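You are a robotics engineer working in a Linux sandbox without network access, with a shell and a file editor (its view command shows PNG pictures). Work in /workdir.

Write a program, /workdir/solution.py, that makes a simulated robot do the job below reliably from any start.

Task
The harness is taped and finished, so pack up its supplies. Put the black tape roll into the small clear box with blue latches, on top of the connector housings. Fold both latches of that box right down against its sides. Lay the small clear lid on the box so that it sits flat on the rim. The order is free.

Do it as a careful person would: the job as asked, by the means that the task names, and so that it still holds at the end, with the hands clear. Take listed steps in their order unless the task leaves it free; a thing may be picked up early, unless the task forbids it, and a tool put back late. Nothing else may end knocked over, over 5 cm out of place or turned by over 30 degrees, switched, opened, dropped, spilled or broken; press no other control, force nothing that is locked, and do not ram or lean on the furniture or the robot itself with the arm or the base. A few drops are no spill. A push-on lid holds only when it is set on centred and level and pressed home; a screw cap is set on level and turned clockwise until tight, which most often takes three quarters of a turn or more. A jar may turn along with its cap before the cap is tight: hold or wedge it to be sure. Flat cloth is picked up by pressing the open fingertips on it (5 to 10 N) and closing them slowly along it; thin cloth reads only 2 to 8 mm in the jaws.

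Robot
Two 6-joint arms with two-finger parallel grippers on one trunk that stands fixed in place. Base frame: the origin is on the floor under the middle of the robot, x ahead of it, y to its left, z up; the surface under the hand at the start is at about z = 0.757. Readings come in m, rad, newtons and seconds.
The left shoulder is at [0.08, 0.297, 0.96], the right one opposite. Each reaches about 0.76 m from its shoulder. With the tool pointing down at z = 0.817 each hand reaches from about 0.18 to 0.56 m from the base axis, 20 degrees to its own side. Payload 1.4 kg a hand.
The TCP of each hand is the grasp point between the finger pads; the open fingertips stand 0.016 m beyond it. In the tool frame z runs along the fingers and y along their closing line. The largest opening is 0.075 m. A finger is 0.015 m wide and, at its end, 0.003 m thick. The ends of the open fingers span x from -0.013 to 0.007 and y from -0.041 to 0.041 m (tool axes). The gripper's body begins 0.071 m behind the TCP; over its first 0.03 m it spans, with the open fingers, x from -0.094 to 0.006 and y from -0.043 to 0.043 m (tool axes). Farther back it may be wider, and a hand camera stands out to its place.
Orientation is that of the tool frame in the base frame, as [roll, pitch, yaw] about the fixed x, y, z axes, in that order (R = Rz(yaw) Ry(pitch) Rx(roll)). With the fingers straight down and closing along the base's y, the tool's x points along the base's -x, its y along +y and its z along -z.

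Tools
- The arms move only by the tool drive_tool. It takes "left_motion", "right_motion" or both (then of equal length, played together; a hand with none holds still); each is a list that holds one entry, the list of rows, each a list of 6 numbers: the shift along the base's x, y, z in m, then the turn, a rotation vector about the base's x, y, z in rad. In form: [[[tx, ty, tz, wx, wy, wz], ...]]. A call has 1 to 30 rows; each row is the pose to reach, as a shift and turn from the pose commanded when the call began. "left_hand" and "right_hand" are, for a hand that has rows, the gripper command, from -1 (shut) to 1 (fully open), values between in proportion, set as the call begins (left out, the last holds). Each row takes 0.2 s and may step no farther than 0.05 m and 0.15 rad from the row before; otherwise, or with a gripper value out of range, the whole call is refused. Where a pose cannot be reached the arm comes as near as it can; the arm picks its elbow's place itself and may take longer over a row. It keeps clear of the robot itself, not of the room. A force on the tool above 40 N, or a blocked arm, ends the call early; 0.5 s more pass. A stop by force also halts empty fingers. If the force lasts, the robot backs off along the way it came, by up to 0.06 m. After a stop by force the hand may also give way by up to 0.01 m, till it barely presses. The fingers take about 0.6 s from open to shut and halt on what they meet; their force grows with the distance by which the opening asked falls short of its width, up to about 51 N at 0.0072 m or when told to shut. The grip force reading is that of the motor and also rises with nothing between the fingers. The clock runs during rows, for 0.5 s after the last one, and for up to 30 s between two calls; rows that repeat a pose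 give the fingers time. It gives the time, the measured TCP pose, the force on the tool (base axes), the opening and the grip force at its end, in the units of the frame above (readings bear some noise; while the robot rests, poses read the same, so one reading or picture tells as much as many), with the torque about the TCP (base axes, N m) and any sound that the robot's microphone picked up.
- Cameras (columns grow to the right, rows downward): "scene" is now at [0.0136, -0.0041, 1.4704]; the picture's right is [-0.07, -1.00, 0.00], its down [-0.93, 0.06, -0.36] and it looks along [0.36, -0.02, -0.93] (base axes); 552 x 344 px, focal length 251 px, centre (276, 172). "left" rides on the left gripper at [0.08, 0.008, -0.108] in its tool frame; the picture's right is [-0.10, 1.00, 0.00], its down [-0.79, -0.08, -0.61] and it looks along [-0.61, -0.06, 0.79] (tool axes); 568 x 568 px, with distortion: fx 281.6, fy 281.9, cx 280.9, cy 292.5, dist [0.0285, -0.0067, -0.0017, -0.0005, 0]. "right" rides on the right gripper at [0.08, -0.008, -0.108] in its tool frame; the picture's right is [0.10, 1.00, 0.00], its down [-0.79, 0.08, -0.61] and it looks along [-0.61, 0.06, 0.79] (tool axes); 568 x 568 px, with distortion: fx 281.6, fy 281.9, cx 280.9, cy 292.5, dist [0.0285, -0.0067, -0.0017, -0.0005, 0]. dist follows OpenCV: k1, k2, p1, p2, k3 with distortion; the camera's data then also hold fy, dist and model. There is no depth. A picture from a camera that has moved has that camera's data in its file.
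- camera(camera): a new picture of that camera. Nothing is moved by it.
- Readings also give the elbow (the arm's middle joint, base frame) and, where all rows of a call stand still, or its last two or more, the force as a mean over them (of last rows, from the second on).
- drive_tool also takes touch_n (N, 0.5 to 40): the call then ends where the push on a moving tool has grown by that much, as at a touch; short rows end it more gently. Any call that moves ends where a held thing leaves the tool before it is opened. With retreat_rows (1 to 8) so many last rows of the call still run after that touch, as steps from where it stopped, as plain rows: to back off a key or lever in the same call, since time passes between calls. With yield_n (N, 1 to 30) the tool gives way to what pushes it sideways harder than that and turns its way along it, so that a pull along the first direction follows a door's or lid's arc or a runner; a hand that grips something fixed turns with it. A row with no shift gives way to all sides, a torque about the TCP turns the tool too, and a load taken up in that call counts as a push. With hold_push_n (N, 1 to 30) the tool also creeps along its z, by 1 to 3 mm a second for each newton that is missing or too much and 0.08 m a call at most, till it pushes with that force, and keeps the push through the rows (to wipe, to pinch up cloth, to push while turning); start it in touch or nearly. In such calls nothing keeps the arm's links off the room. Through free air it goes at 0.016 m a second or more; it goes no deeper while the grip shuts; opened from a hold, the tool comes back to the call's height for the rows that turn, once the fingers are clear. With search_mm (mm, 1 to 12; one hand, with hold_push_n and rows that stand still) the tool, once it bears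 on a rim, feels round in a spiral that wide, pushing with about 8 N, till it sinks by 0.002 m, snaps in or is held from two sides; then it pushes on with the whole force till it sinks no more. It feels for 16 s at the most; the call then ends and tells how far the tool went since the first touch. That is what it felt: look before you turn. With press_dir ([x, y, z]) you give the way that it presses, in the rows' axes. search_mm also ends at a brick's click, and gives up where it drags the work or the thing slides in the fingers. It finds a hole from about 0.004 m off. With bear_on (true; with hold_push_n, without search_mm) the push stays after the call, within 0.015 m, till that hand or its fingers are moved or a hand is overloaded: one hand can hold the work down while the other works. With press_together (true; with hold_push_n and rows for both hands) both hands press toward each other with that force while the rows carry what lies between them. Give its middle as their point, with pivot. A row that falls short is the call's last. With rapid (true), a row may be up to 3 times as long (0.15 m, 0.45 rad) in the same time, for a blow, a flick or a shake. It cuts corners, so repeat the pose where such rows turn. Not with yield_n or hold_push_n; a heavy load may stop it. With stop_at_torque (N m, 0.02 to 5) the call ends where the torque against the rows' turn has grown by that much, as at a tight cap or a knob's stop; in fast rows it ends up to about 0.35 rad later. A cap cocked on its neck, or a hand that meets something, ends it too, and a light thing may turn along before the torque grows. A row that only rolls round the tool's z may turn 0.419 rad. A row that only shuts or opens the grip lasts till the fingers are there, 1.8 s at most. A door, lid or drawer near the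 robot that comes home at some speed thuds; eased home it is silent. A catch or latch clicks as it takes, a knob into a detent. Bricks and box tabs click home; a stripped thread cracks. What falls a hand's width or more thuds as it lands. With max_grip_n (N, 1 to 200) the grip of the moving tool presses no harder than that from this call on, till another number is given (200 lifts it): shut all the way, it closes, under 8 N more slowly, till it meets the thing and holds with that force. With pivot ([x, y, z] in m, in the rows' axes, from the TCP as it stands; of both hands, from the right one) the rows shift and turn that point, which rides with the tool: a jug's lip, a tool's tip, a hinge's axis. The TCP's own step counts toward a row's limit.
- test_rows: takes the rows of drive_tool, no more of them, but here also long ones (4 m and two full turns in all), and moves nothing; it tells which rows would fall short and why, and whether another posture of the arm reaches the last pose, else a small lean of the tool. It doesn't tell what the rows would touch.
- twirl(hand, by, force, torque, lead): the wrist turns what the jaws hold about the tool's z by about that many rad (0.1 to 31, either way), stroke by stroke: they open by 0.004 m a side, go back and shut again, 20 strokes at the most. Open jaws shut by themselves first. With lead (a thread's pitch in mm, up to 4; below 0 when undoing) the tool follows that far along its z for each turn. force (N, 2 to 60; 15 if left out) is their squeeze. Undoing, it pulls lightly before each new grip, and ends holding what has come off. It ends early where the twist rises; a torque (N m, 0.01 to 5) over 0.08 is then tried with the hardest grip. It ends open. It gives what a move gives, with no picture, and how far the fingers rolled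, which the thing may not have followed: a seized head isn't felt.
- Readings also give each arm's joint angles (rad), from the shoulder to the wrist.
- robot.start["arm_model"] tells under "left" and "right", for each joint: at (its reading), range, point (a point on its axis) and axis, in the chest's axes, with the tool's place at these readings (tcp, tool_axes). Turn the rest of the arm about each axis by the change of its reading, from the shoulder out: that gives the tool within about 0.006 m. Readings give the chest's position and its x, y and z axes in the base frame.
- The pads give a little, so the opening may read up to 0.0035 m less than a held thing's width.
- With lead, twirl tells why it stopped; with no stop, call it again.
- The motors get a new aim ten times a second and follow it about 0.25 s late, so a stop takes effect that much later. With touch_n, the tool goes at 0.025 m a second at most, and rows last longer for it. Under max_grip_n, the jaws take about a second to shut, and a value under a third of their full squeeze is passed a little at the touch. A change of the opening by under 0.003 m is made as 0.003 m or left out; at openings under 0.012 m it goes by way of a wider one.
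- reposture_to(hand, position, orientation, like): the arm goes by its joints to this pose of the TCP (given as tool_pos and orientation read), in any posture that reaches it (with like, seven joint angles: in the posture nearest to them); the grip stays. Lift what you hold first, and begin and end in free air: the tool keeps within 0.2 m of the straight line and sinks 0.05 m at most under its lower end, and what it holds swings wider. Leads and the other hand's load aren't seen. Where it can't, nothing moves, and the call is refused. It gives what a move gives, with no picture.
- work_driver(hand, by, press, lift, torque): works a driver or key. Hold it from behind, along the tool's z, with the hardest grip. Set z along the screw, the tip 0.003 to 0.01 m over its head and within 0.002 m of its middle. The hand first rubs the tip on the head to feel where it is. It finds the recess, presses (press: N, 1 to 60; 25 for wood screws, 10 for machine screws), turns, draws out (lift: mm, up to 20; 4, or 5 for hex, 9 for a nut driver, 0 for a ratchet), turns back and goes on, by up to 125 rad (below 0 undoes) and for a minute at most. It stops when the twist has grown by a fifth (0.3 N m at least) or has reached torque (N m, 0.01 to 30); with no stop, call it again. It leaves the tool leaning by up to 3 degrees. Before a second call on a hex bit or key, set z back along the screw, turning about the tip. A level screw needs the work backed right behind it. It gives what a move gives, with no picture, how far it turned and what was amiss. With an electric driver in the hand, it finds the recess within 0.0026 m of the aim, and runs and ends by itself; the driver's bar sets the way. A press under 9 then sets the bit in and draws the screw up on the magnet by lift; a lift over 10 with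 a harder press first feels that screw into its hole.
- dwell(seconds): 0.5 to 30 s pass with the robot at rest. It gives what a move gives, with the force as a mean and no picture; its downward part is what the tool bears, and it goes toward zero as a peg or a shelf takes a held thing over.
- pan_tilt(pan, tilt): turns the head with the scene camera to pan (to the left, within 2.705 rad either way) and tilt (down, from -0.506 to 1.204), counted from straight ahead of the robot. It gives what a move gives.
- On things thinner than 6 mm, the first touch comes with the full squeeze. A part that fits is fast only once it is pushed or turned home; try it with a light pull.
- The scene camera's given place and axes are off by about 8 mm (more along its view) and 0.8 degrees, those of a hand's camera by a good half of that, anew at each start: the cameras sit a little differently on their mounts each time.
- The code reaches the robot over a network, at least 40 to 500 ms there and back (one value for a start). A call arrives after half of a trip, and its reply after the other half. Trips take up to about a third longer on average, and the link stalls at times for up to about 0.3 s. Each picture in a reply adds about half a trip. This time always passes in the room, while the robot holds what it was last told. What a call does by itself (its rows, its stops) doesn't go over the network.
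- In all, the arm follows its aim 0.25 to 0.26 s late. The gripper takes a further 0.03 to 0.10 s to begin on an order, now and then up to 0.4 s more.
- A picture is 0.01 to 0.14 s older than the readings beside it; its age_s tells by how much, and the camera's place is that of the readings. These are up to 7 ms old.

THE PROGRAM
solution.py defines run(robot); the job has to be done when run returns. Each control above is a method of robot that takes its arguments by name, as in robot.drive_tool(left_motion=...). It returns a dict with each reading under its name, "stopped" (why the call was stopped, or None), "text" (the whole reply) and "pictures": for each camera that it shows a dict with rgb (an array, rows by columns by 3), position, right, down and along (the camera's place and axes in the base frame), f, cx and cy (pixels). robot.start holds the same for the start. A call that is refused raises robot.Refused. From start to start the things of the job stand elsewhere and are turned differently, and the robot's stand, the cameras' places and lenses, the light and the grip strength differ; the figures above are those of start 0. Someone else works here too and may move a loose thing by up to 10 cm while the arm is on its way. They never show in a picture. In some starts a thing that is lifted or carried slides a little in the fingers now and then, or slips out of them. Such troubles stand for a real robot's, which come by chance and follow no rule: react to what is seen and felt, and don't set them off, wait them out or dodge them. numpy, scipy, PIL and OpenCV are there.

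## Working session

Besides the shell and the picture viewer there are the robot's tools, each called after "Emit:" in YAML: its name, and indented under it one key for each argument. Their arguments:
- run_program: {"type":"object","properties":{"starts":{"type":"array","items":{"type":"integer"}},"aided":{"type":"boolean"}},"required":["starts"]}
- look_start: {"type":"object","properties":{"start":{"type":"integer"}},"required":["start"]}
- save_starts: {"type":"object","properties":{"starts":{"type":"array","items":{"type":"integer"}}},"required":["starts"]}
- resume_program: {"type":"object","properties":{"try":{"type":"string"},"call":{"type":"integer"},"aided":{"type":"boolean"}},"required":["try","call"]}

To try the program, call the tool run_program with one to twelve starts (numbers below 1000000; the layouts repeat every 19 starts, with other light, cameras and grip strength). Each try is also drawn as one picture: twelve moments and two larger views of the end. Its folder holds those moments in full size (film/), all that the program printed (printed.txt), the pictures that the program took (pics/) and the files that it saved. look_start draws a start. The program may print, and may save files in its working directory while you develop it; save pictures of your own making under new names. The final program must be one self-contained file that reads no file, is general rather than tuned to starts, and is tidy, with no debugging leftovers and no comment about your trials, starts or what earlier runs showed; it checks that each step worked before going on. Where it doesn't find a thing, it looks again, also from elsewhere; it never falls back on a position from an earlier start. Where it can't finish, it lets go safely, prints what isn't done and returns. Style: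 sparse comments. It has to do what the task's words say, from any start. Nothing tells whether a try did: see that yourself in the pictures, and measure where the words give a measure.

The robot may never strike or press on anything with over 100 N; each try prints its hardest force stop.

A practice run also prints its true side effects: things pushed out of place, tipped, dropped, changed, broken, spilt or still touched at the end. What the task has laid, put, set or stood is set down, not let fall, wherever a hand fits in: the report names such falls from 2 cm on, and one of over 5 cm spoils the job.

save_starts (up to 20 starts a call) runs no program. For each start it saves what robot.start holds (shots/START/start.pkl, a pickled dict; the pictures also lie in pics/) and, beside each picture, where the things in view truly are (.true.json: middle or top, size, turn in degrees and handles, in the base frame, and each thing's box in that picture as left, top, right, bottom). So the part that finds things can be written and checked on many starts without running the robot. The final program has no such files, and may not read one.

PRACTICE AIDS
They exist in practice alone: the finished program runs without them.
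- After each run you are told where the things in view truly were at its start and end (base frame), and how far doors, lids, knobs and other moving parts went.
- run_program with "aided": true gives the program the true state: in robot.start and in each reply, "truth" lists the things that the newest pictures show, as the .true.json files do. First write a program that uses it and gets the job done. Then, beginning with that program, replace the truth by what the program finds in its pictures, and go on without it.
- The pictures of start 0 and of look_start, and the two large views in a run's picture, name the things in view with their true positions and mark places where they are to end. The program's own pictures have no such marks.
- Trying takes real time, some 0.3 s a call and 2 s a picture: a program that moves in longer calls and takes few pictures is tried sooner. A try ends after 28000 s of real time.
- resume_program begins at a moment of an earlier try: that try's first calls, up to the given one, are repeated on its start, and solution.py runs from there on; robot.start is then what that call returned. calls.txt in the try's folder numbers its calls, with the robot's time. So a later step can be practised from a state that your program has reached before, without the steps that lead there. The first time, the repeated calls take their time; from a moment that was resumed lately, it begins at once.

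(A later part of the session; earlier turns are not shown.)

Emit:
run_program:
  starts: [200,201,202,203,204,205,206,207,208,215]
  aided: true

```text
start 200: the program ran to its end; ended at 864 s after 366 calls; force stops 0; side effects: none; picture: runs/054_start200/film.png
truly, at the start (base frame, m): left latch of the small parts box middle [0.472, 0.183, 0.82], turned to 180.0 degrees (shut 0.0, open 180.0); right latch of the small parts box middle [0.423, 0.067, 0.82], turned to 180.0 degrees (shut 0.0, open 180.0); insulating tape middle [0.626, 0.014, 0.766], turned 121.0 degrees; small parts box middle [0.448, 0.125, 0.784], turned -113.0 degrees; small box lid middle [0.346, -0.06, 0.766], turned 24.0 degrees; small box rim top [0.448, 0.125, 0.811], turned -113.0 degrees; connector housing middle [0.417, 0.171, 0.765], turned -112.0 degrees; connector housing middle [0.406, 0.143, 0.765], turned 154.0 degrees; connector housing middle [0.394, 0.115, 0.765], turned 175.0 degrees; connector housing middle [0.446, 0.159, 0.765], turned 136.0 degrees; connector housing middle [0.434, 0.131, 0.765], turned -94.0 degrees; connector housing middle [0.422, 0.103, 0.765], turned -14.0 degrees; connector housing middle [0.474, 0.147, 0.765], turned 45.0 degrees; connector housing middle [0.462, 0.119, 0.765], turned -113.0 degrees; connector housing middle [0.45, 0.091, 0.765], turned -4.0 degrees; connector housing middle [0.502, 0.135, 0.765], turned 1.0 degrees
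truly, at the end (base frame, m): left latch of the small parts box middle [0.473, 0.185, 0.791], turned to -0.0 degrees (shut 0.0, open 180.0); right latch of the small parts box middle [0.419, 0.067, 0.791], turned to -0.0 degrees (shut 0.0, open 180.0); insulating tape middle [0.45, 0.127, 0.779], turned 149.0 degrees; small parts box middle [0.446, 0.126, 0.784], turned -114.0 degrees; small box lid middle [0.444, 0.127, 0.821], turned 65.0 degrees; small box rim top [0.446, 0.126, 0.811], turned -114.0 degrees
truly, parts that move: left latch of the small parts box turns from 0 (shut) to 180 (open) degrees: 180 at the start, -0 to 180 on the way, -0 at the end; right latch of the small parts box turns from 0 (shut) to 180 (open) degrees: 180 at the start, -0 to 180 on the way, -0 at the end; tester power switch turns from -22 (shut) to 22 (open) degrees: -22 at the start, -22 to -22 on the way, -22 at the end; test button slides from 0 (shut) to 4 (open) mm: -0 at the start, -0 to -0 on the way, -0 at the end
['the lid is not where it was seen.'] []  lid -0 -2 z 65 yaw -1 tilt 0

start 201: the simulator could not run this start; take another

start 202: the program ran to its end; ended at 1027 s after 460 calls; force stops 0; side effects: none; picture: runs/054_start202/film.png
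truly, at the start (base frame, m): left latch of the small parts box middle [0.5, 0.098, 0.816], turned to 180.0 degrees (shut 0.0, open 180.0); right latch of the small parts box middle [0.558, -0.013, 0.816], turned to 180.0 degrees (shut 0.0, open 180.0); insulating tape middle [0.645, -0.121, 0.763], turned -42.0 degrees; small parts box middle [0.529, 0.042, 0.78], turned -62.0 degrees; small box lid middle [0.329, -0.186, 0.763], turned 16.0 degrees; small box rim top [0.529, 0.042, 0.808], turned -62.0 degrees; connector housing middle [0.474, 0.048, 0.762], turned -62.0 degrees; grey lead terminal farther from the olive bench middle [0.537, -0.179, 0.754], turned 166.0 degrees; connector housing middle [0.501, 0.062, 0.762], turned -174.0 degrees; connector housing middle [0.503, -0.006, 0.762], turned -134.0 degrees; connector housing middle [0.488, 0.021, 0.762], turned -155.0 degrees; connector housing middle [0.528, 0.076, 0.762], turned 96.0 degrees; connector housing middle [0.515, 0.035, 0.762], turned -43.0 degrees; connector housing middle [0.53, 0.008, 0.762], turned 36.0 degrees; connector housing middle [0.555, 0.091, 0.762], turned 52.0 degrees; connector housing middle [0.542, 0.049, 0.762], turned -63.0 degrees
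truly, at the end (base frame, m): left latch of the small parts box middle [0.492, 0.102, 0.787], turned to -0.0 degrees (shut 0.0, open 180.0); right latch of the small parts box middle [0.556, -0.011, 0.787], turned to -0.0 degrees (shut 0.0, open 180.0); insulating tape middle [0.522, 0.039, 0.776], turned 18.0 degrees; small parts box middle [0.524, 0.045, 0.78], turned -60.0 degrees; small box lid middle [0.521, 0.045, 0.818], turned 119.0 degrees; small box rim top [0.524, 0.045, 0.808], turned -60.0 degrees
truly, parts that move: left latch of the small parts box turns from 0 (shut) to 180 (open) degrees: 180 at the start, -0 to 180 on the way, -0 at the end; right latch of the small parts box turns from 0 (shut) to 180 (open) degrees: 180 at the start, -0 to 180 on the way, -0 at the end; tester power switch turns from -22 (shut) to 22 (open) degrees: -22 at the start, -22 to -22 on the way, -22 at the end; test button slides from 0 (shut) to 4 (open) mm: -0 at the start, -0 to -0 on the way, -0 at the end
['the tape has moved.', 'the lid is not where it was seen.'] []  lid -2 -3 z 65 yaw -1 tilt 0

start 203: the program ran to its end; ended at 753 s after 377 calls; force stops 0; side effects: none; picture: runs/054_start203/film.png
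truly, at the start (base frame, m): left latch of the small parts box middle [0.524, 0.163, 0.823], turned to 180.0 degrees (shut 0.0, open 180.0); right latch of the small parts box middle [0.476, 0.047, 0.823], turned to 180.0 degrees (shut 0.0, open 180.0); insulating tape middle [0.705, -0.119, 0.769], turned -23.0 degrees; small parts box middle [0.5, 0.105, 0.787], turned -113.0 degrees; small box lid middle [0.46, -0.168, 0.769], turned -164.0 degrees; small box rim top [0.5, 0.105, 0.814], turned -113.0 degrees; connector housing middle [0.446, 0.095, 0.768], turned 175.0 degrees; connector housing middle [0.474, 0.083, 0.768], turned -14.0 degrees; connector housing middle [0.458, 0.123, 0.768], turned 154.0 degrees; connector housing middle [0.502, 0.071, 0.768], turned -4.0 degrees; connector housing middle [0.486, 0.111, 0.768], turned -94.0 degrees; connector housing middle [0.53, 0.059, 0.768], turned -136.0 degrees; connector housing middle [0.47, 0.151, 0.768], turned -112.0 degrees; connector housing middle [0.514, 0.099, 0.768], turned -113.0 degrees; connector housing middle [0.498, 0.139, 0.768], turned 136.0 degrees; connector housing middle [0.542, 0.087, 0.768], turned -44.0 degrees
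truly, at the end (base frame, m): left latch of the small parts box middle [0.527, 0.169, 0.793], turned to -0.0 degrees (shut 0.0, open 180.0); right latch of the small parts box middle [0.473, 0.051, 0.793], turned to -0.0 degrees (shut 0.0, open 180.0); insulating tape middle [0.493, 0.105, 0.782], turned -17.0 degrees; small parts box middle [0.5, 0.11, 0.787], turned -115.0 degrees; small box lid middle [0.501, 0.11, 0.824], turned -115.0 degrees; small box rim top [0.5, 0.11, 0.814], turned -115.0 degrees
truly, parts that move: left latch of the small parts box turns from 0 (shut) to 180 (open) degrees: 180 at the start, -0 to 180 on the way, -0 at the end; right latch of the small parts box turns from 0 (shut) to 180 (open) degrees: 180 at the start, -0 to 180 on the way, -0 at the end; tester power switch turns from -22 (shut) to 22 (open) degrees: -22 at the start, -22 to -22 on the way, -22 at the end; test button slides from 0 (shut) to 4 (open) mm: -0 at the start, -0 to -0 on the way, -0 at the end
['the box is not as it was expected.'] []  lid -0 1 z 65 yaw 0 tilt 0

start 204: the program ran to its end; ended at 1181 s after 559 calls; force stops 0; side effects: spare housing on the floor; spare housing was pushed out of place; picture: runs/054_start204/film.png
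truly, at the start (base frame, m): left latch of the small parts box middle [0.621, 0.1, 0.828], turned to 180.0 degrees (shut 0.0, open 180.0); right latch of the small parts box middle [0.536, 0.007, 0.828], turned to 180.0 degrees (shut 0.0, open 180.0); insulating tape middle [0.673, -0.061, 0.776], turned 31.0 degrees; small parts box middle [0.578, 0.054, 0.792], turned -132.0 degrees; small box lid middle [0.369, -0.139, 0.775], turned 168.0 degrees; small box rim top [0.578, 0.054, 0.82], turned -132.0 degrees; connector housing middle [0.524, 0.062, 0.774], turned 156.0 degrees; connector housing middle [0.545, 0.084, 0.774], turned 135.0 degrees; connector housing middle [0.547, 0.041, 0.774], turned -34.0 degrees; connector housing middle [0.565, 0.107, 0.774], turned -131.0 degrees; connector housing middle [0.567, 0.064, 0.774], turned -113.0 degrees; connector housing middle [0.588, 0.086, 0.774], turned 116.0 degrees; connector housing middle [0.569, 0.021, 0.774], turned -23.0 degrees; connector housing middle [0.59, 0.043, 0.774], turned -132.0 degrees; 6-way harness connector middle [0.604, 0.193, 0.77], turned -133.0 degrees; small black harness plug middle [0.584, 0.277, 0.768], turned 133.0 degrees
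truly, at the end (base frame, m): left latch of the small parts box middle [0.617, 0.099, 0.799], turned to -0.0 degrees (shut 0.0, open 180.0); right latch of the small parts box middle [0.528, 0.004, 0.799], turned to -0.0 degrees (shut 0.0, open 180.0); insulating tape middle [0.583, 0.045, 0.785], turned 46.0 degrees; small parts box middle [0.572, 0.051, 0.792], turned -133.0 degrees; small box lid middle [0.57, 0.05, 0.83], turned -133.0 degrees; small box rim top [0.572, 0.051, 0.82], turned -133.0 degrees
truly, parts that move: left latch of the small parts box turns from 0 (shut) to 180 (open) degrees: 180 at the start, -0 to 180 on the way, -0 at the end; right latch of the small parts box turns from 0 (shut) to 180 (open) degrees: 180 at the start, -0 to 180 on the way, -0 at the end; tester power switch turns from -22 (shut) to 22 (open) degrees: -22 at the start, -22 to -22 on the way, -22 at the end; test button slides from 0 (shut) to 4 (open) mm: -0 at the start, -0 to -0 on the way, -0 at the end
['a latch did not go far enough.', 'the right arm did not get through: out of reach.', 'a thing slipped from the right hand.', 'the lid is not where it was seen.'] []  lid 2 -1 z 65 yaw 0 tilt 0

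start 205: the program ran to its end; ended at 827 s after 413 calls; force stops 0; side effects: none; picture: runs/054_start205/film.png
truly, at the start (base frame, m): left latch of the small parts box middle [0.569, 0.083, 0.831], turned to 180.0 degrees (shut 0.0, open 180.0); right latch of the small parts box middle [0.468, 0.008, 0.831], turned to 180.0 degrees (shut 0.0, open 180.0); insulating tape middle [0.623, -0.057, 0.777], turned 24.0 degrees; small parts box middle [0.519, 0.046, 0.795], turned -143.0 degrees; small box lid middle [0.371, -0.065, 0.777], turned 131.0 degrees; small box rim top [0.519, 0.046, 0.822], turned -143.0 degrees; connector housing middle [0.467, 0.064, 0.776], turned 145.0 degrees; connector housing middle [0.491, 0.082, 0.776], turned 124.0 degrees; connector housing middle [0.485, 0.04, 0.776], turned -45.0 degrees; connector housing middle [0.516, 0.101, 0.776], turned -142.0 degrees; connector housing middle [0.51, 0.058, 0.776], turned -124.0 degrees; connector housing middle [0.504, 0.015, 0.776], turned -34.0 degrees; connector housing middle [0.534, 0.076, 0.776], turned 105.0 degrees; connector housing middle [0.528, 0.033, 0.776], turned -144.0 degrees; connector housing middle [0.522, -0.009, 0.776], turned -166.0 degrees; grey lead terminal farther from the olive bench middle [0.543, -0.195, 0.769], turned 159.0 degrees
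truly, at the end (base frame, m): left latch of the small parts box middle [0.548, 0.084, 0.802], turned to -0.0 degrees (shut 0.0, open 180.0); right latch of the small parts box middle [0.445, 0.004, 0.802], turned to -0.0 degrees (shut 0.0, open 180.0); insulating tape middle [0.498, 0.043, 0.79], turned 27.0 degrees; small parts box middle [0.496, 0.044, 0.795], turned -142.0 degrees; small box lid middle [0.499, 0.042, 0.832], turned -143.0 degrees; small box rim top [0.496, 0.044, 0.822], turned -142.0 degrees
truly, parts that move: left latch of the small parts box turns from 0 (shut) to 180 (open) degrees: 180 at the start, 0 to 180 on the way, -0 at the end; right latch of the small parts box turns from 0 (shut) to 180 (open) degrees: 180 at the start, -0 to 180 on the way, -0 at the end; tester power switch turns from -22 (shut) to 22 (open) degrees: -22 at the start, -22 to -22 on the way, -22 at the end; test button slides from 0 (shut) to 4 (open) mm: -0 at the start, -0 to -0 on the way, -0 at the end
['the box has moved.', "a pose is out of the left arm's reach."] []  lid -1 3 z 65 yaw -1 tilt 0

start 206: the program ran to its end; ended at 692 s after 334 calls; force stops 0; side effects: none; picture: runs/054_start206/film.png
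truly, at the start (base frame, m): left latch of the small parts box middle [0.499, 0.181, 0.832], turned to 180.0 degrees (shut 0.0, open 180.0); right latch of the small parts box middle [0.486, 0.055, 0.832], turned to 180.0 degrees (shut 0.0, open 180.0); insulating tape middle [0.518, -0.238, 0.778], turned 71.0 degrees; small parts box middle [0.492, 0.118, 0.796], turned -96.0 degrees; small box lid middle [0.381, -0.135, 0.778], turned 80.0 degrees; small box rim top [0.492, 0.118, 0.823], turned -96.0 degrees; connector housing middle [0.444, 0.092, 0.777], turned -168.0 degrees; connector housing middle [0.474, 0.089, 0.777], turned 3.0 degrees; connector housing middle [0.447, 0.123, 0.777], turned 171.0 degrees; connector housing middle [0.477, 0.12, 0.777], turned -77.0 degrees; connector housing middle [0.504, 0.086, 0.777], turned 13.0 degrees; connector housing middle [0.45, 0.153, 0.777], turned -95.0 degrees; connector housing middle [0.507, 0.116, 0.777], turned -96.0 degrees; connector housing middle [0.48, 0.15, 0.777], turned 153.0 degrees; connector housing middle [0.535, 0.083, 0.777], turned -119.0 degrees; connector housing middle [0.51, 0.147, 0.777], turned 62.0 degrees
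truly, at the end (base frame, m): left latch of the small parts box middle [0.507, 0.185, 0.803], turned to -0.0 degrees (shut 0.0, open 180.0); right latch of the small parts box middle [0.497, 0.056, 0.803], turned to -0.0 degrees (shut 0.0, open 180.0); insulating tape middle [0.503, 0.123, 0.792], turned 59.0 degrees; small parts box middle [0.502, 0.12, 0.796], turned -94.0 degrees; small box lid middle [0.5, 0.121, 0.833], turned 86.0 degrees; small box rim top [0.502, 0.12, 0.823], turned -94.0 degrees
truly, parts that move: left latch of the small parts box turns from 0 (shut) to 180 (open) degrees: 180 at the start, -0 to 180 on the way, -0 at the end; right latch of the small parts box turns from 0 (shut) to 180 (open) degrees: 180 at the start, -0 to 180 on the way, -0 at the end; tester power switch turns from -22 (shut) to 22 (open) degrees: -22 at the start, -22 to -22 on the way, -22 at the end; test button slides from 0 (shut) to 4 (open) mm: -0 at the start, -0 to -0 on the way, -0 at the end
['the tape has moved.'] []  lid -1 -2 z 65 yaw 0 tilt 0

start 207: the simulator could not run this start; take another

start 208: the program ran to its end; ended at 799 s after 374 calls; force stops 0; side effects: none; picture: runs/054_start208/film.png
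truly, at the start (base frame, m): left latch of the small parts box middle [0.54, -0.047, 0.819], turned to 180.0 degrees (shut 0.0, open 180.0); right latch of the small parts box middle [0.487, -0.162, 0.819], turned to 180.0 degrees (shut 0.0, open 180.0); insulating tape middle [0.475, -0.31, 0.765], turned 72.0 degrees; small parts box middle [0.514, -0.105, 0.783], turned -115.0 degrees; small box lid middle [0.317, -0.24, 0.765], turned 16.0 degrees; small box rim top [0.514, -0.105, 0.81], turned -115.0 degrees; connector housing middle [0.459, -0.113, 0.764], turned 174.0 degrees; connector housing middle [0.487, -0.126, 0.764], turned -16.0 degrees; connector housing middle [0.472, -0.086, 0.764], turned 152.0 degrees; connector housing middle [0.515, -0.139, 0.764], turned -6.0 degrees; connector housing middle [0.5, -0.098, 0.764], turned -96.0 degrees; connector housing middle [0.543, -0.151, 0.764], turned -138.0 degrees; connector housing middle [0.485, -0.058, 0.764], turned -114.0 degrees; connector housing middle [0.527, -0.111, 0.764], turned -115.0 degrees; grey lead terminal farther from the olive bench middle [0.545, -0.284, 0.757], turned 160.0 degrees; connector housing middle [0.512, -0.071, 0.764], turned 134.0 degrees
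truly, at the end (base frame, m): left latch of the small parts box middle [0.543, -0.046, 0.79], turned to -0.0 degrees (shut 0.0, open 180.0); right latch of the small parts box middle [0.487, -0.163, 0.79], turned to -0.0 degrees (shut 0.0, open 180.0); insulating tape middle [0.513, -0.106, 0.779], turned 72.0 degrees; small parts box middle [0.515, -0.104, 0.783], turned -115.0 degrees; small box lid middle [0.512, -0.103, 0.82], turned 65.0 degrees; small box rim top [0.515, -0.104, 0.81], turned -115.0 degrees
truly, parts that move: left latch of the small parts box turns from 0 (shut) to 180 (open) degrees: 180 at the start, -0 to 180 on the way, -0 at the end; right latch of the small parts box turns from 0 (shut) to 180 (open) degrees: 180 at the start, -0 to 180 on the way, -0 at the end; tester power switch turns from -22 (shut) to 22 (open) degrees: -22 at the start, -22 to -22 on the way, -22 at the end; test button slides from 0 (shut) to 4 (open) mm: -0 at the start, -0 to -0 on the way, -0 at the end
['a thing slipped from the right hand.', 'the lid is not where it was seen.'] []  lid 0 -3 z 65 yaw 0 tilt 0

start 215: the program ran to its end; ended at 791 s after 390 calls; force stops 0; side effects: none; picture: runs/054_start215/film.png
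truly, at the start (base frame, m): left latch of the small parts box middle [0.558, -0.036, 0.814], turned to 180.0 degrees (shut 0.0, open 180.0); right latch of the small parts box middle [0.459, -0.114, 0.814], turned to 180.0 degrees (shut 0.0, open 180.0); insulating tape middle [0.43, -0.342, 0.759], turned 21.0 degrees; small parts box middle [0.508, -0.075, 0.778], turned -142.0 degrees; small box lid middle [0.354, -0.142, 0.76], turned -49.0 degrees; small box rim top [0.508, -0.075, 0.805], turned -142.0 degrees; grey lead terminal farther from the olive bench middle [0.496, -0.312, 0.752], turned 159.0 degrees; connector housing middle [0.456, -0.058, 0.759], turned 146.0 degrees; connector housing middle [0.494, -0.106, 0.759], turned -33.0 degrees; connector housing middle [0.475, -0.082, 0.759], turned -43.0 degrees; connector housing middle [0.513, -0.13, 0.759], turned -165.0 degrees; connector housing middle [0.48, -0.039, 0.759], turned 125.0 degrees; connector housing middle [0.499, -0.063, 0.759], turned -123.0 degrees; connector housing middle [0.518, -0.087, 0.759], turned -142.0 degrees; connector housing middle [0.504, -0.02, 0.759], turned -141.0 degrees; connector housing middle [0.537, -0.111, 0.759], turned -73.0 degrees
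truly, at the end (base frame, m): left latch of the small parts box middle [0.564, -0.035, 0.784], turned to -0.0 degrees (shut 0.0, open 180.0); right latch of the small parts box middle [0.46, -0.114, 0.784], turned to -0.0 degrees (shut 0.0, open 180.0); insulating tape middle [0.511, -0.074, 0.773], turned 25.0 degrees; small parts box middle [0.512, -0.075, 0.778], turned -143.0 degrees; small box lid middle [0.509, -0.071, 0.815], turned -143.0 degrees; small box rim top [0.512, -0.075, 0.805], turned -143.0 degrees; small plug housing middle [0.546, -0.597, 0.767], turned 105.0 degrees; small plug housing middle [0.544, -0.608, 0.767], turned 156.0 degrees; grey lead terminal farther from the olive bench middle [0.496, -0.312, 0.752], turned 159.0 degrees; small plug housing middle [0.554, -0.616, 0.772], turned -174.0 degrees; small plug housing middle [0.559, -0.594, 0.768], turned 163.0 degrees; small plug housing middle [0.556, -0.584, 0.758], turned 38.0 degrees; small plug housing middle [0.57, -0.582, 0.772], turned 171.0 degrees; small plug housing middle [0.567, -0.606, 0.772], turned -146.0 degrees; small plug housing middle [0.564, -0.63, 0.772], turned 1.0 degrees
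truly, parts that move: left latch of the small parts box turns from 0 (shut) to 180 (open) degrees: 180 at the start, -0 to 180 on the way, -0 at the end; right latch of the small parts box turns from 0 (shut) to 180 (open) degrees: 180 at the start, -0 to 180 on the way, -0 at the end; tester power switch turns from -22 (shut) to 22 (open) degrees: -22 at the start, -22 to -22 on the way, -22 at the end; test button slides from 0 (shut) to 4 (open) mm: -0 at the start, -0 to -0 on the way, -0 at the end
['the box is not as it was expected.', 'the lid is not where it was seen.'] []  lid -0 -5 z 65 yaw 0 tilt 0
```

```bash
cd /workdir && ls runs | tail -20 && ls runs/054_start204 && cat runs/054_start204/printed.txt | head -50 && wc -l src/*
```

```text
049_start197
049_start198
049_start199
050_start191
050_start197
053_start1005
053_start1008
053_start1010
053_start1020
053_start193
054_start200
054_start201
054_start202
054_start203
054_start204
054_start205
054_start206
054_start207
054_start208
054_start215
calls.txt
film
film.png
log.txt
obs0.pkl
obs0_seen.pkl
obs1.pkl
obs1_seen.pkl
obs2.pkl
obs2_seen.pkl
obs3.pkl
obs3_seen.pkl
obs4.pkl
obs4_seen.pkl
obs5.pkl
obs5_seen.pkl
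obs6.pkl
obs6_seen.pkl
obs7.pkl
obs7_seen.pkl
obs8.pkl
obs8_seen.pkl
pics
printed.txt
solution.py
['a latch did not go far enough.', 'the right arm did not get through: out of reach.', 'a thing slipped from the right hand.', 'the lid is not where it was seen.'] []  lid 2 -1 z 65 yaw 0 tilt 0
   68 src/a_geom.py
   99 src/b_kin.py
   75 src/c_body.py
  121 src/d_view.py
  238 src/e_calib.py
  220 src/f_box.py
  233 src/g_things.py
  235 src/h_rig.py
  260 src/i_plan.py
  434 src/j_job.py
 1983 total
```

```bash
cd /workdir && cat runs/054_start204/log.txt | cut -c1-220 | head -300
```

```text
obs0 27 err 0 0 0.2 folds 1 -1 true 0 0 agree [0.85 0.9 ] box 578 54 -132
  tape [-1.  2.  7.] 0.16 lid [ 1.  1. -9.] -0.1 0.46 0.85 | true tape 22 148 z 11 yaw -17 tilt 2  lid 283 -26 z 10 yaw -60 tilt 0
SNAPSHOT obs0 after 64 calls
chk err 0 3 -1.1 folds 1 -1 true 0 0 agree [0.94 0.98] box 578 54 -132
took r w 2.5; held r w 2.5; chk err 1 1 1.6 folds 1 0 true 0 0 agree [0.68 0.77] box 578 55 -133
pinched l w 10.1; tilted l w 8.1; chk err 4 1 -1.3 folds 1 70 true 0 71 agree [0.92 0.79] box 575 55 -132
chk err 4 1 -0.9 folds 1 71 true 0 71 agree [0.96 0.88] box 575 55 -132
2 a 57 o 16; 2 a 60 o 17; 5 a 62 o 18; 7 a 90 o 23; 7 a 114 o 23; 7 a 123 o 19; 7 a 125 o 17; 10 a 144 o 16; chk err 3 -1 1.5 folds 2 151 true 0 149 agree [0.97 0.96] box 576 56 -133
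chk err -1 -0 1.6 folds 2 149 true 0 149 agree [0.67 0.8 ] box 576 56 -133
bite     l tip -3 -7 folds [  0. 175.] w 16.4 F [-3.  1.  5.] | box [0.577, 0.052] -130.0 tilt 6
flat     l tip -3 -12 folds [  0. 180.] w 12.2 F [ 3. -2.  1.] | box [0.578, 0.051] -131.0 tilt 0
chk err -5 1 -0.2 folds 2 178 true 0 180 agree [0.67 0.73] box 578 51 -131
chk err 1 3 -0.3 folds 2 179 true 0 180 agree [0.97 0.95] box 578 51 -131
took r w 2.5; held r w 2.5; chk err 2 -3 -0.4 folds 3 178 true 0 180 agree [0.71 0.68] box 577 53 -132
pinched l w 8.5; tilted l w 8.5; chk err -2 -0 -2.3 folds 67 177 true 66 180 agree [0.8 0.6] box 578 54 -133
chk err -0 2 1.0 folds 67 175 true 66 180 agree [0.9  0.89] box 578 54 -133
2 a 53 o 19; 2 a 56 o 20; 5 a 58 o 21; 7 a 58 o 21; 10 a 60 o 22; 12 a 64 o 24; 15 a 104 o 32; 15 a 180 o 19; chk err 2 1 0.8 folds 111 176 true 108 180 agree [0.95 0.9 ] box 577 54 -132
Setback: a latch did not go far enough.
   TEXT 170 heard: thud, thud, thud, thud
   TEXT 172 right hand out of reach, approached as far as the arm can: row 11 (row 11: the arm is stretched; short by 0.011 m and 0.017 rad)
obs1 8 err -1 1 -0.3 folds 113 179 true 108 180 agree [1.   0.91] box 637 85 -130
  tape [-0.  2.  8.] 0.25 lid [-0.  1. -9.] -0.1 0.59 0.87 | true tape 89 121 z 11 yaw -19 tilt 2  lid 344 -61 z 10 yaw -62 tilt 0
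SNAPSHOT obs1 after 197 calls
chk err -4 3 -1.6 folds 113 181 true 108 180 agree [0.88 0.91] box 637 85 -130
took r w 2.5; held r w 2.5; chk err 2 0 -0.5 folds 112 180 true 108 180 agree [0.87 0.92] box 633 84 -132
2 a 112 o 20; 2 a 117 o 21; 5 a 118 o 20; 7 a 120 o 19; 10 a 125 o 18; 12 a 124 o 17; 15 a 157 o 15; chk err 4 -7 -1.4 folds 137 179 true 135 180 agree [0.93 0.88] box 634 83 -132
chk err 0 1 -0.7 folds 138 179 true 135 180 agree [0.79 0.75] box 636 84 -132
bite     l tip 4 0 folds [170. 180.] w 16.3 F [-1.  1.  1.] | box [0.647, 0.087] -134.0 tilt 9
flat     l tip -2 -13 folds [180. 180.] w 12.1 F [ 2. -0. -1.] | box [0.644, 0.08] -132.0 tilt 0
chk err -2 3 -0.1 folds 181 179 true 180 180 agree [0.81 0.7 ] box 644 81 -132
obs2 8 err -2 1 0.0 folds 178 177 true 180 180 agree [0.96 0.88] box 644 81 -132
  tape [-1.  2.  8.] 0.19 lid [-0.  1. -9.] -0.1 0.56 0.87 | true tape 86 117 z 11 yaw -17 tilt 2  lid 348 -57 z 10 yaw -60 tilt 0
SNAPSHOT obs2 after 283 calls
chk err -1 1 0.1 folds 181 176 true 180 180 agree [0.89 0.97] box 644 81 -132
took l w 2.5; chk err -0 2 0.0 folds 181 175 true 180 180 agree [0.92 0.95] box 572 51 -133
   TEXT 321 right hand out of reach, approached as far as the arm can: row 1 (row 1: the arm can't take that pose from this posture; short by 0.019 m and 0.052 rad)
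Setback: the right arm did not get through: out of reach.
obs3 8 err -1 1 -0.0 folds 180 179 true 180 180 agree [0.94 0.95] box 572 51 -133
  tape [-1.  1.  7.] 0.18 lid [-0.  1. -9.] -0.1 0.59 0.80 | true tape 13 150 z 11 yaw -16 tilt 2  lid 277 -19 z 10 yaw -59 tilt 0
SNAPSHOT obs3 after 346 calls
tape (array([-1.,  1.,  7.]), 0.192) (array([2., 3., 6.]), 0.207) tape 13 150 z 11 yaw -16 tilt 2
grasped  r tipz 5.5 tape 13 153 z 13 yaw -17 tilt 2 w 63.1 F [-1. -1. -1.] | box [0.572, 0.051] -133.0 tilt 0
   STOPPED drive_tool stopped in row 5 (right hand): the held thing left the tool; the commanded pose is now the measured one
   TEXT 363 stopped in row 5 (right hand): the held thing left the tool; the commanded pose is now the measured one
Setback: a thing slipped from the right hand.
   STOPPED drive_tool stopped in row 1 (right hand): the held thing left the tool; the commanded pose is now the measured one
   TEXT 364 stopped in row 1 (right hand): the held thing left the tool; the commanded pose is now the measured one
obs4 8 err -1 0 0.1 folds 178 181 true 180 180 agree [0.9  0.93] box 572 51 -133
  tape [-1.  2.  7.] 0.20 lid [-1.  1. -9.] -0.1 0.51 0.73 | true tape 3 157 z 11 yaw -5 tilt 2  lid 277 -19 z 10 yaw -59 tilt 0
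SNAPSHOT obs4 after 391 calls
tape (array([-1.,  2.,  7.]), 0.067) (array([3., 1., 6.]), 0.193) tape 3 157 z 11 yaw -5 tilt 2
grasped  r tipz 6.0 tape 7 154 z 11 yaw 1 tilt 2 w 16.2 F [7. 3. 1.] | box [0.572, 0.051] -133.0 tilt 0
chk err 1 -0 -0.7 folds 178 182 true 180 180 agree [0.64 0.93] box 572 51 -133
lowered  r tipz 28.6 tape 1 1 z 33 yaw 28 tilt 8 w 15.6 F [-5. -4.  4.] | box [0.572, 0.051] -133.0 tilt 0
obs5 8 err -1 1 -0.1 folds 179 178 true 180 180 agree [0.94 0.93] box 572 51 -133
  tape [-3.  0. 11.] 0.18 lid [-0.  1. -9.] -0.1 0.60 0.84 | true tape -3 12 z 20 yaw -1 tilt 13  lid 277 -19 z 10 yaw -59 tilt 0
SNAPSHOT obs5 after 457 calls
lid -0.01 (array([-86., -18.,  -9.]), 5.9) (array([-85., -18.,  -9.]), 2.9)
Setback: the lid is not where it was seen.
obs6 8 err -1 1 0.1 folds 179 177 true 180 180 agree [0.96 0.87] box 572 51 -133
  tape [-3.  0. 11.] 0.15 lid [-0.  0. -9.] 0.6 0.58 0.93 | true tape -3 12 z 20 yaw -1 tilt 13  lid 206 30 z 10 yaw -62 tilt 0
SNAPSHOT obs6 after 490 calls
lid 1.0 (array([ 0., -2., -9.]), 1.4) (array([-0.,  0., -9.]), 0.6)
grasped  l tipz 11.3  lid 207 29 z 10 yaw -62 tilt 0 w 5.2 F [-1.  0.  0.] | box [0.572, 0.051] -133.0 tilt 0
tape (array([-3., -0., 11.]), 0.022) (array([-3.,  0., 11.]), 0.021) tape -3 12 z 20 yaw -1 tilt 13
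obs7 5 err -1 1 -0.2 folds 179 180 true 180 180 agree [1.   0.92] box 572 51 -133
  tape [-3. -0. 11.] 0.01 lid [-111. -169.  -86.] -61.4 -0.01 -0.03 | true tape -3 12 z 20 yaw -1 tilt 13  lid 6 -4 z 87 yaw 0 tilt 2
SNAPSHOT obs7 after 524 calls
over     l tipz 70.6  lid 2 -2 z 70 yaw -1 tilt 1 w 5.2 F [ 4. -3. -2.] | box [0.572, 0.051] -133.0 tilt 0
home     l tipz 64.1  lid 2 -1 z 65 yaw 0 tilt 0 w 5.2 F [-9.  6.  0.] | box [0.572, 0.051] -133.0 tilt 0
obs8 8 err -0 1 -0.0 folds 176 180 true 180 180 agree [1.   0.93] box 572 51 -133
  tape [-3. -0. 11.] 0.05 lid [ 0.  0. -9.] 0.6 0.48 0.94 | true tape -3 12 z 20 yaw -1 tilt 13  lid 2 -1 z 65 yaw 0 tilt 0
SNAPSHOT obs8 after 559 calls
```

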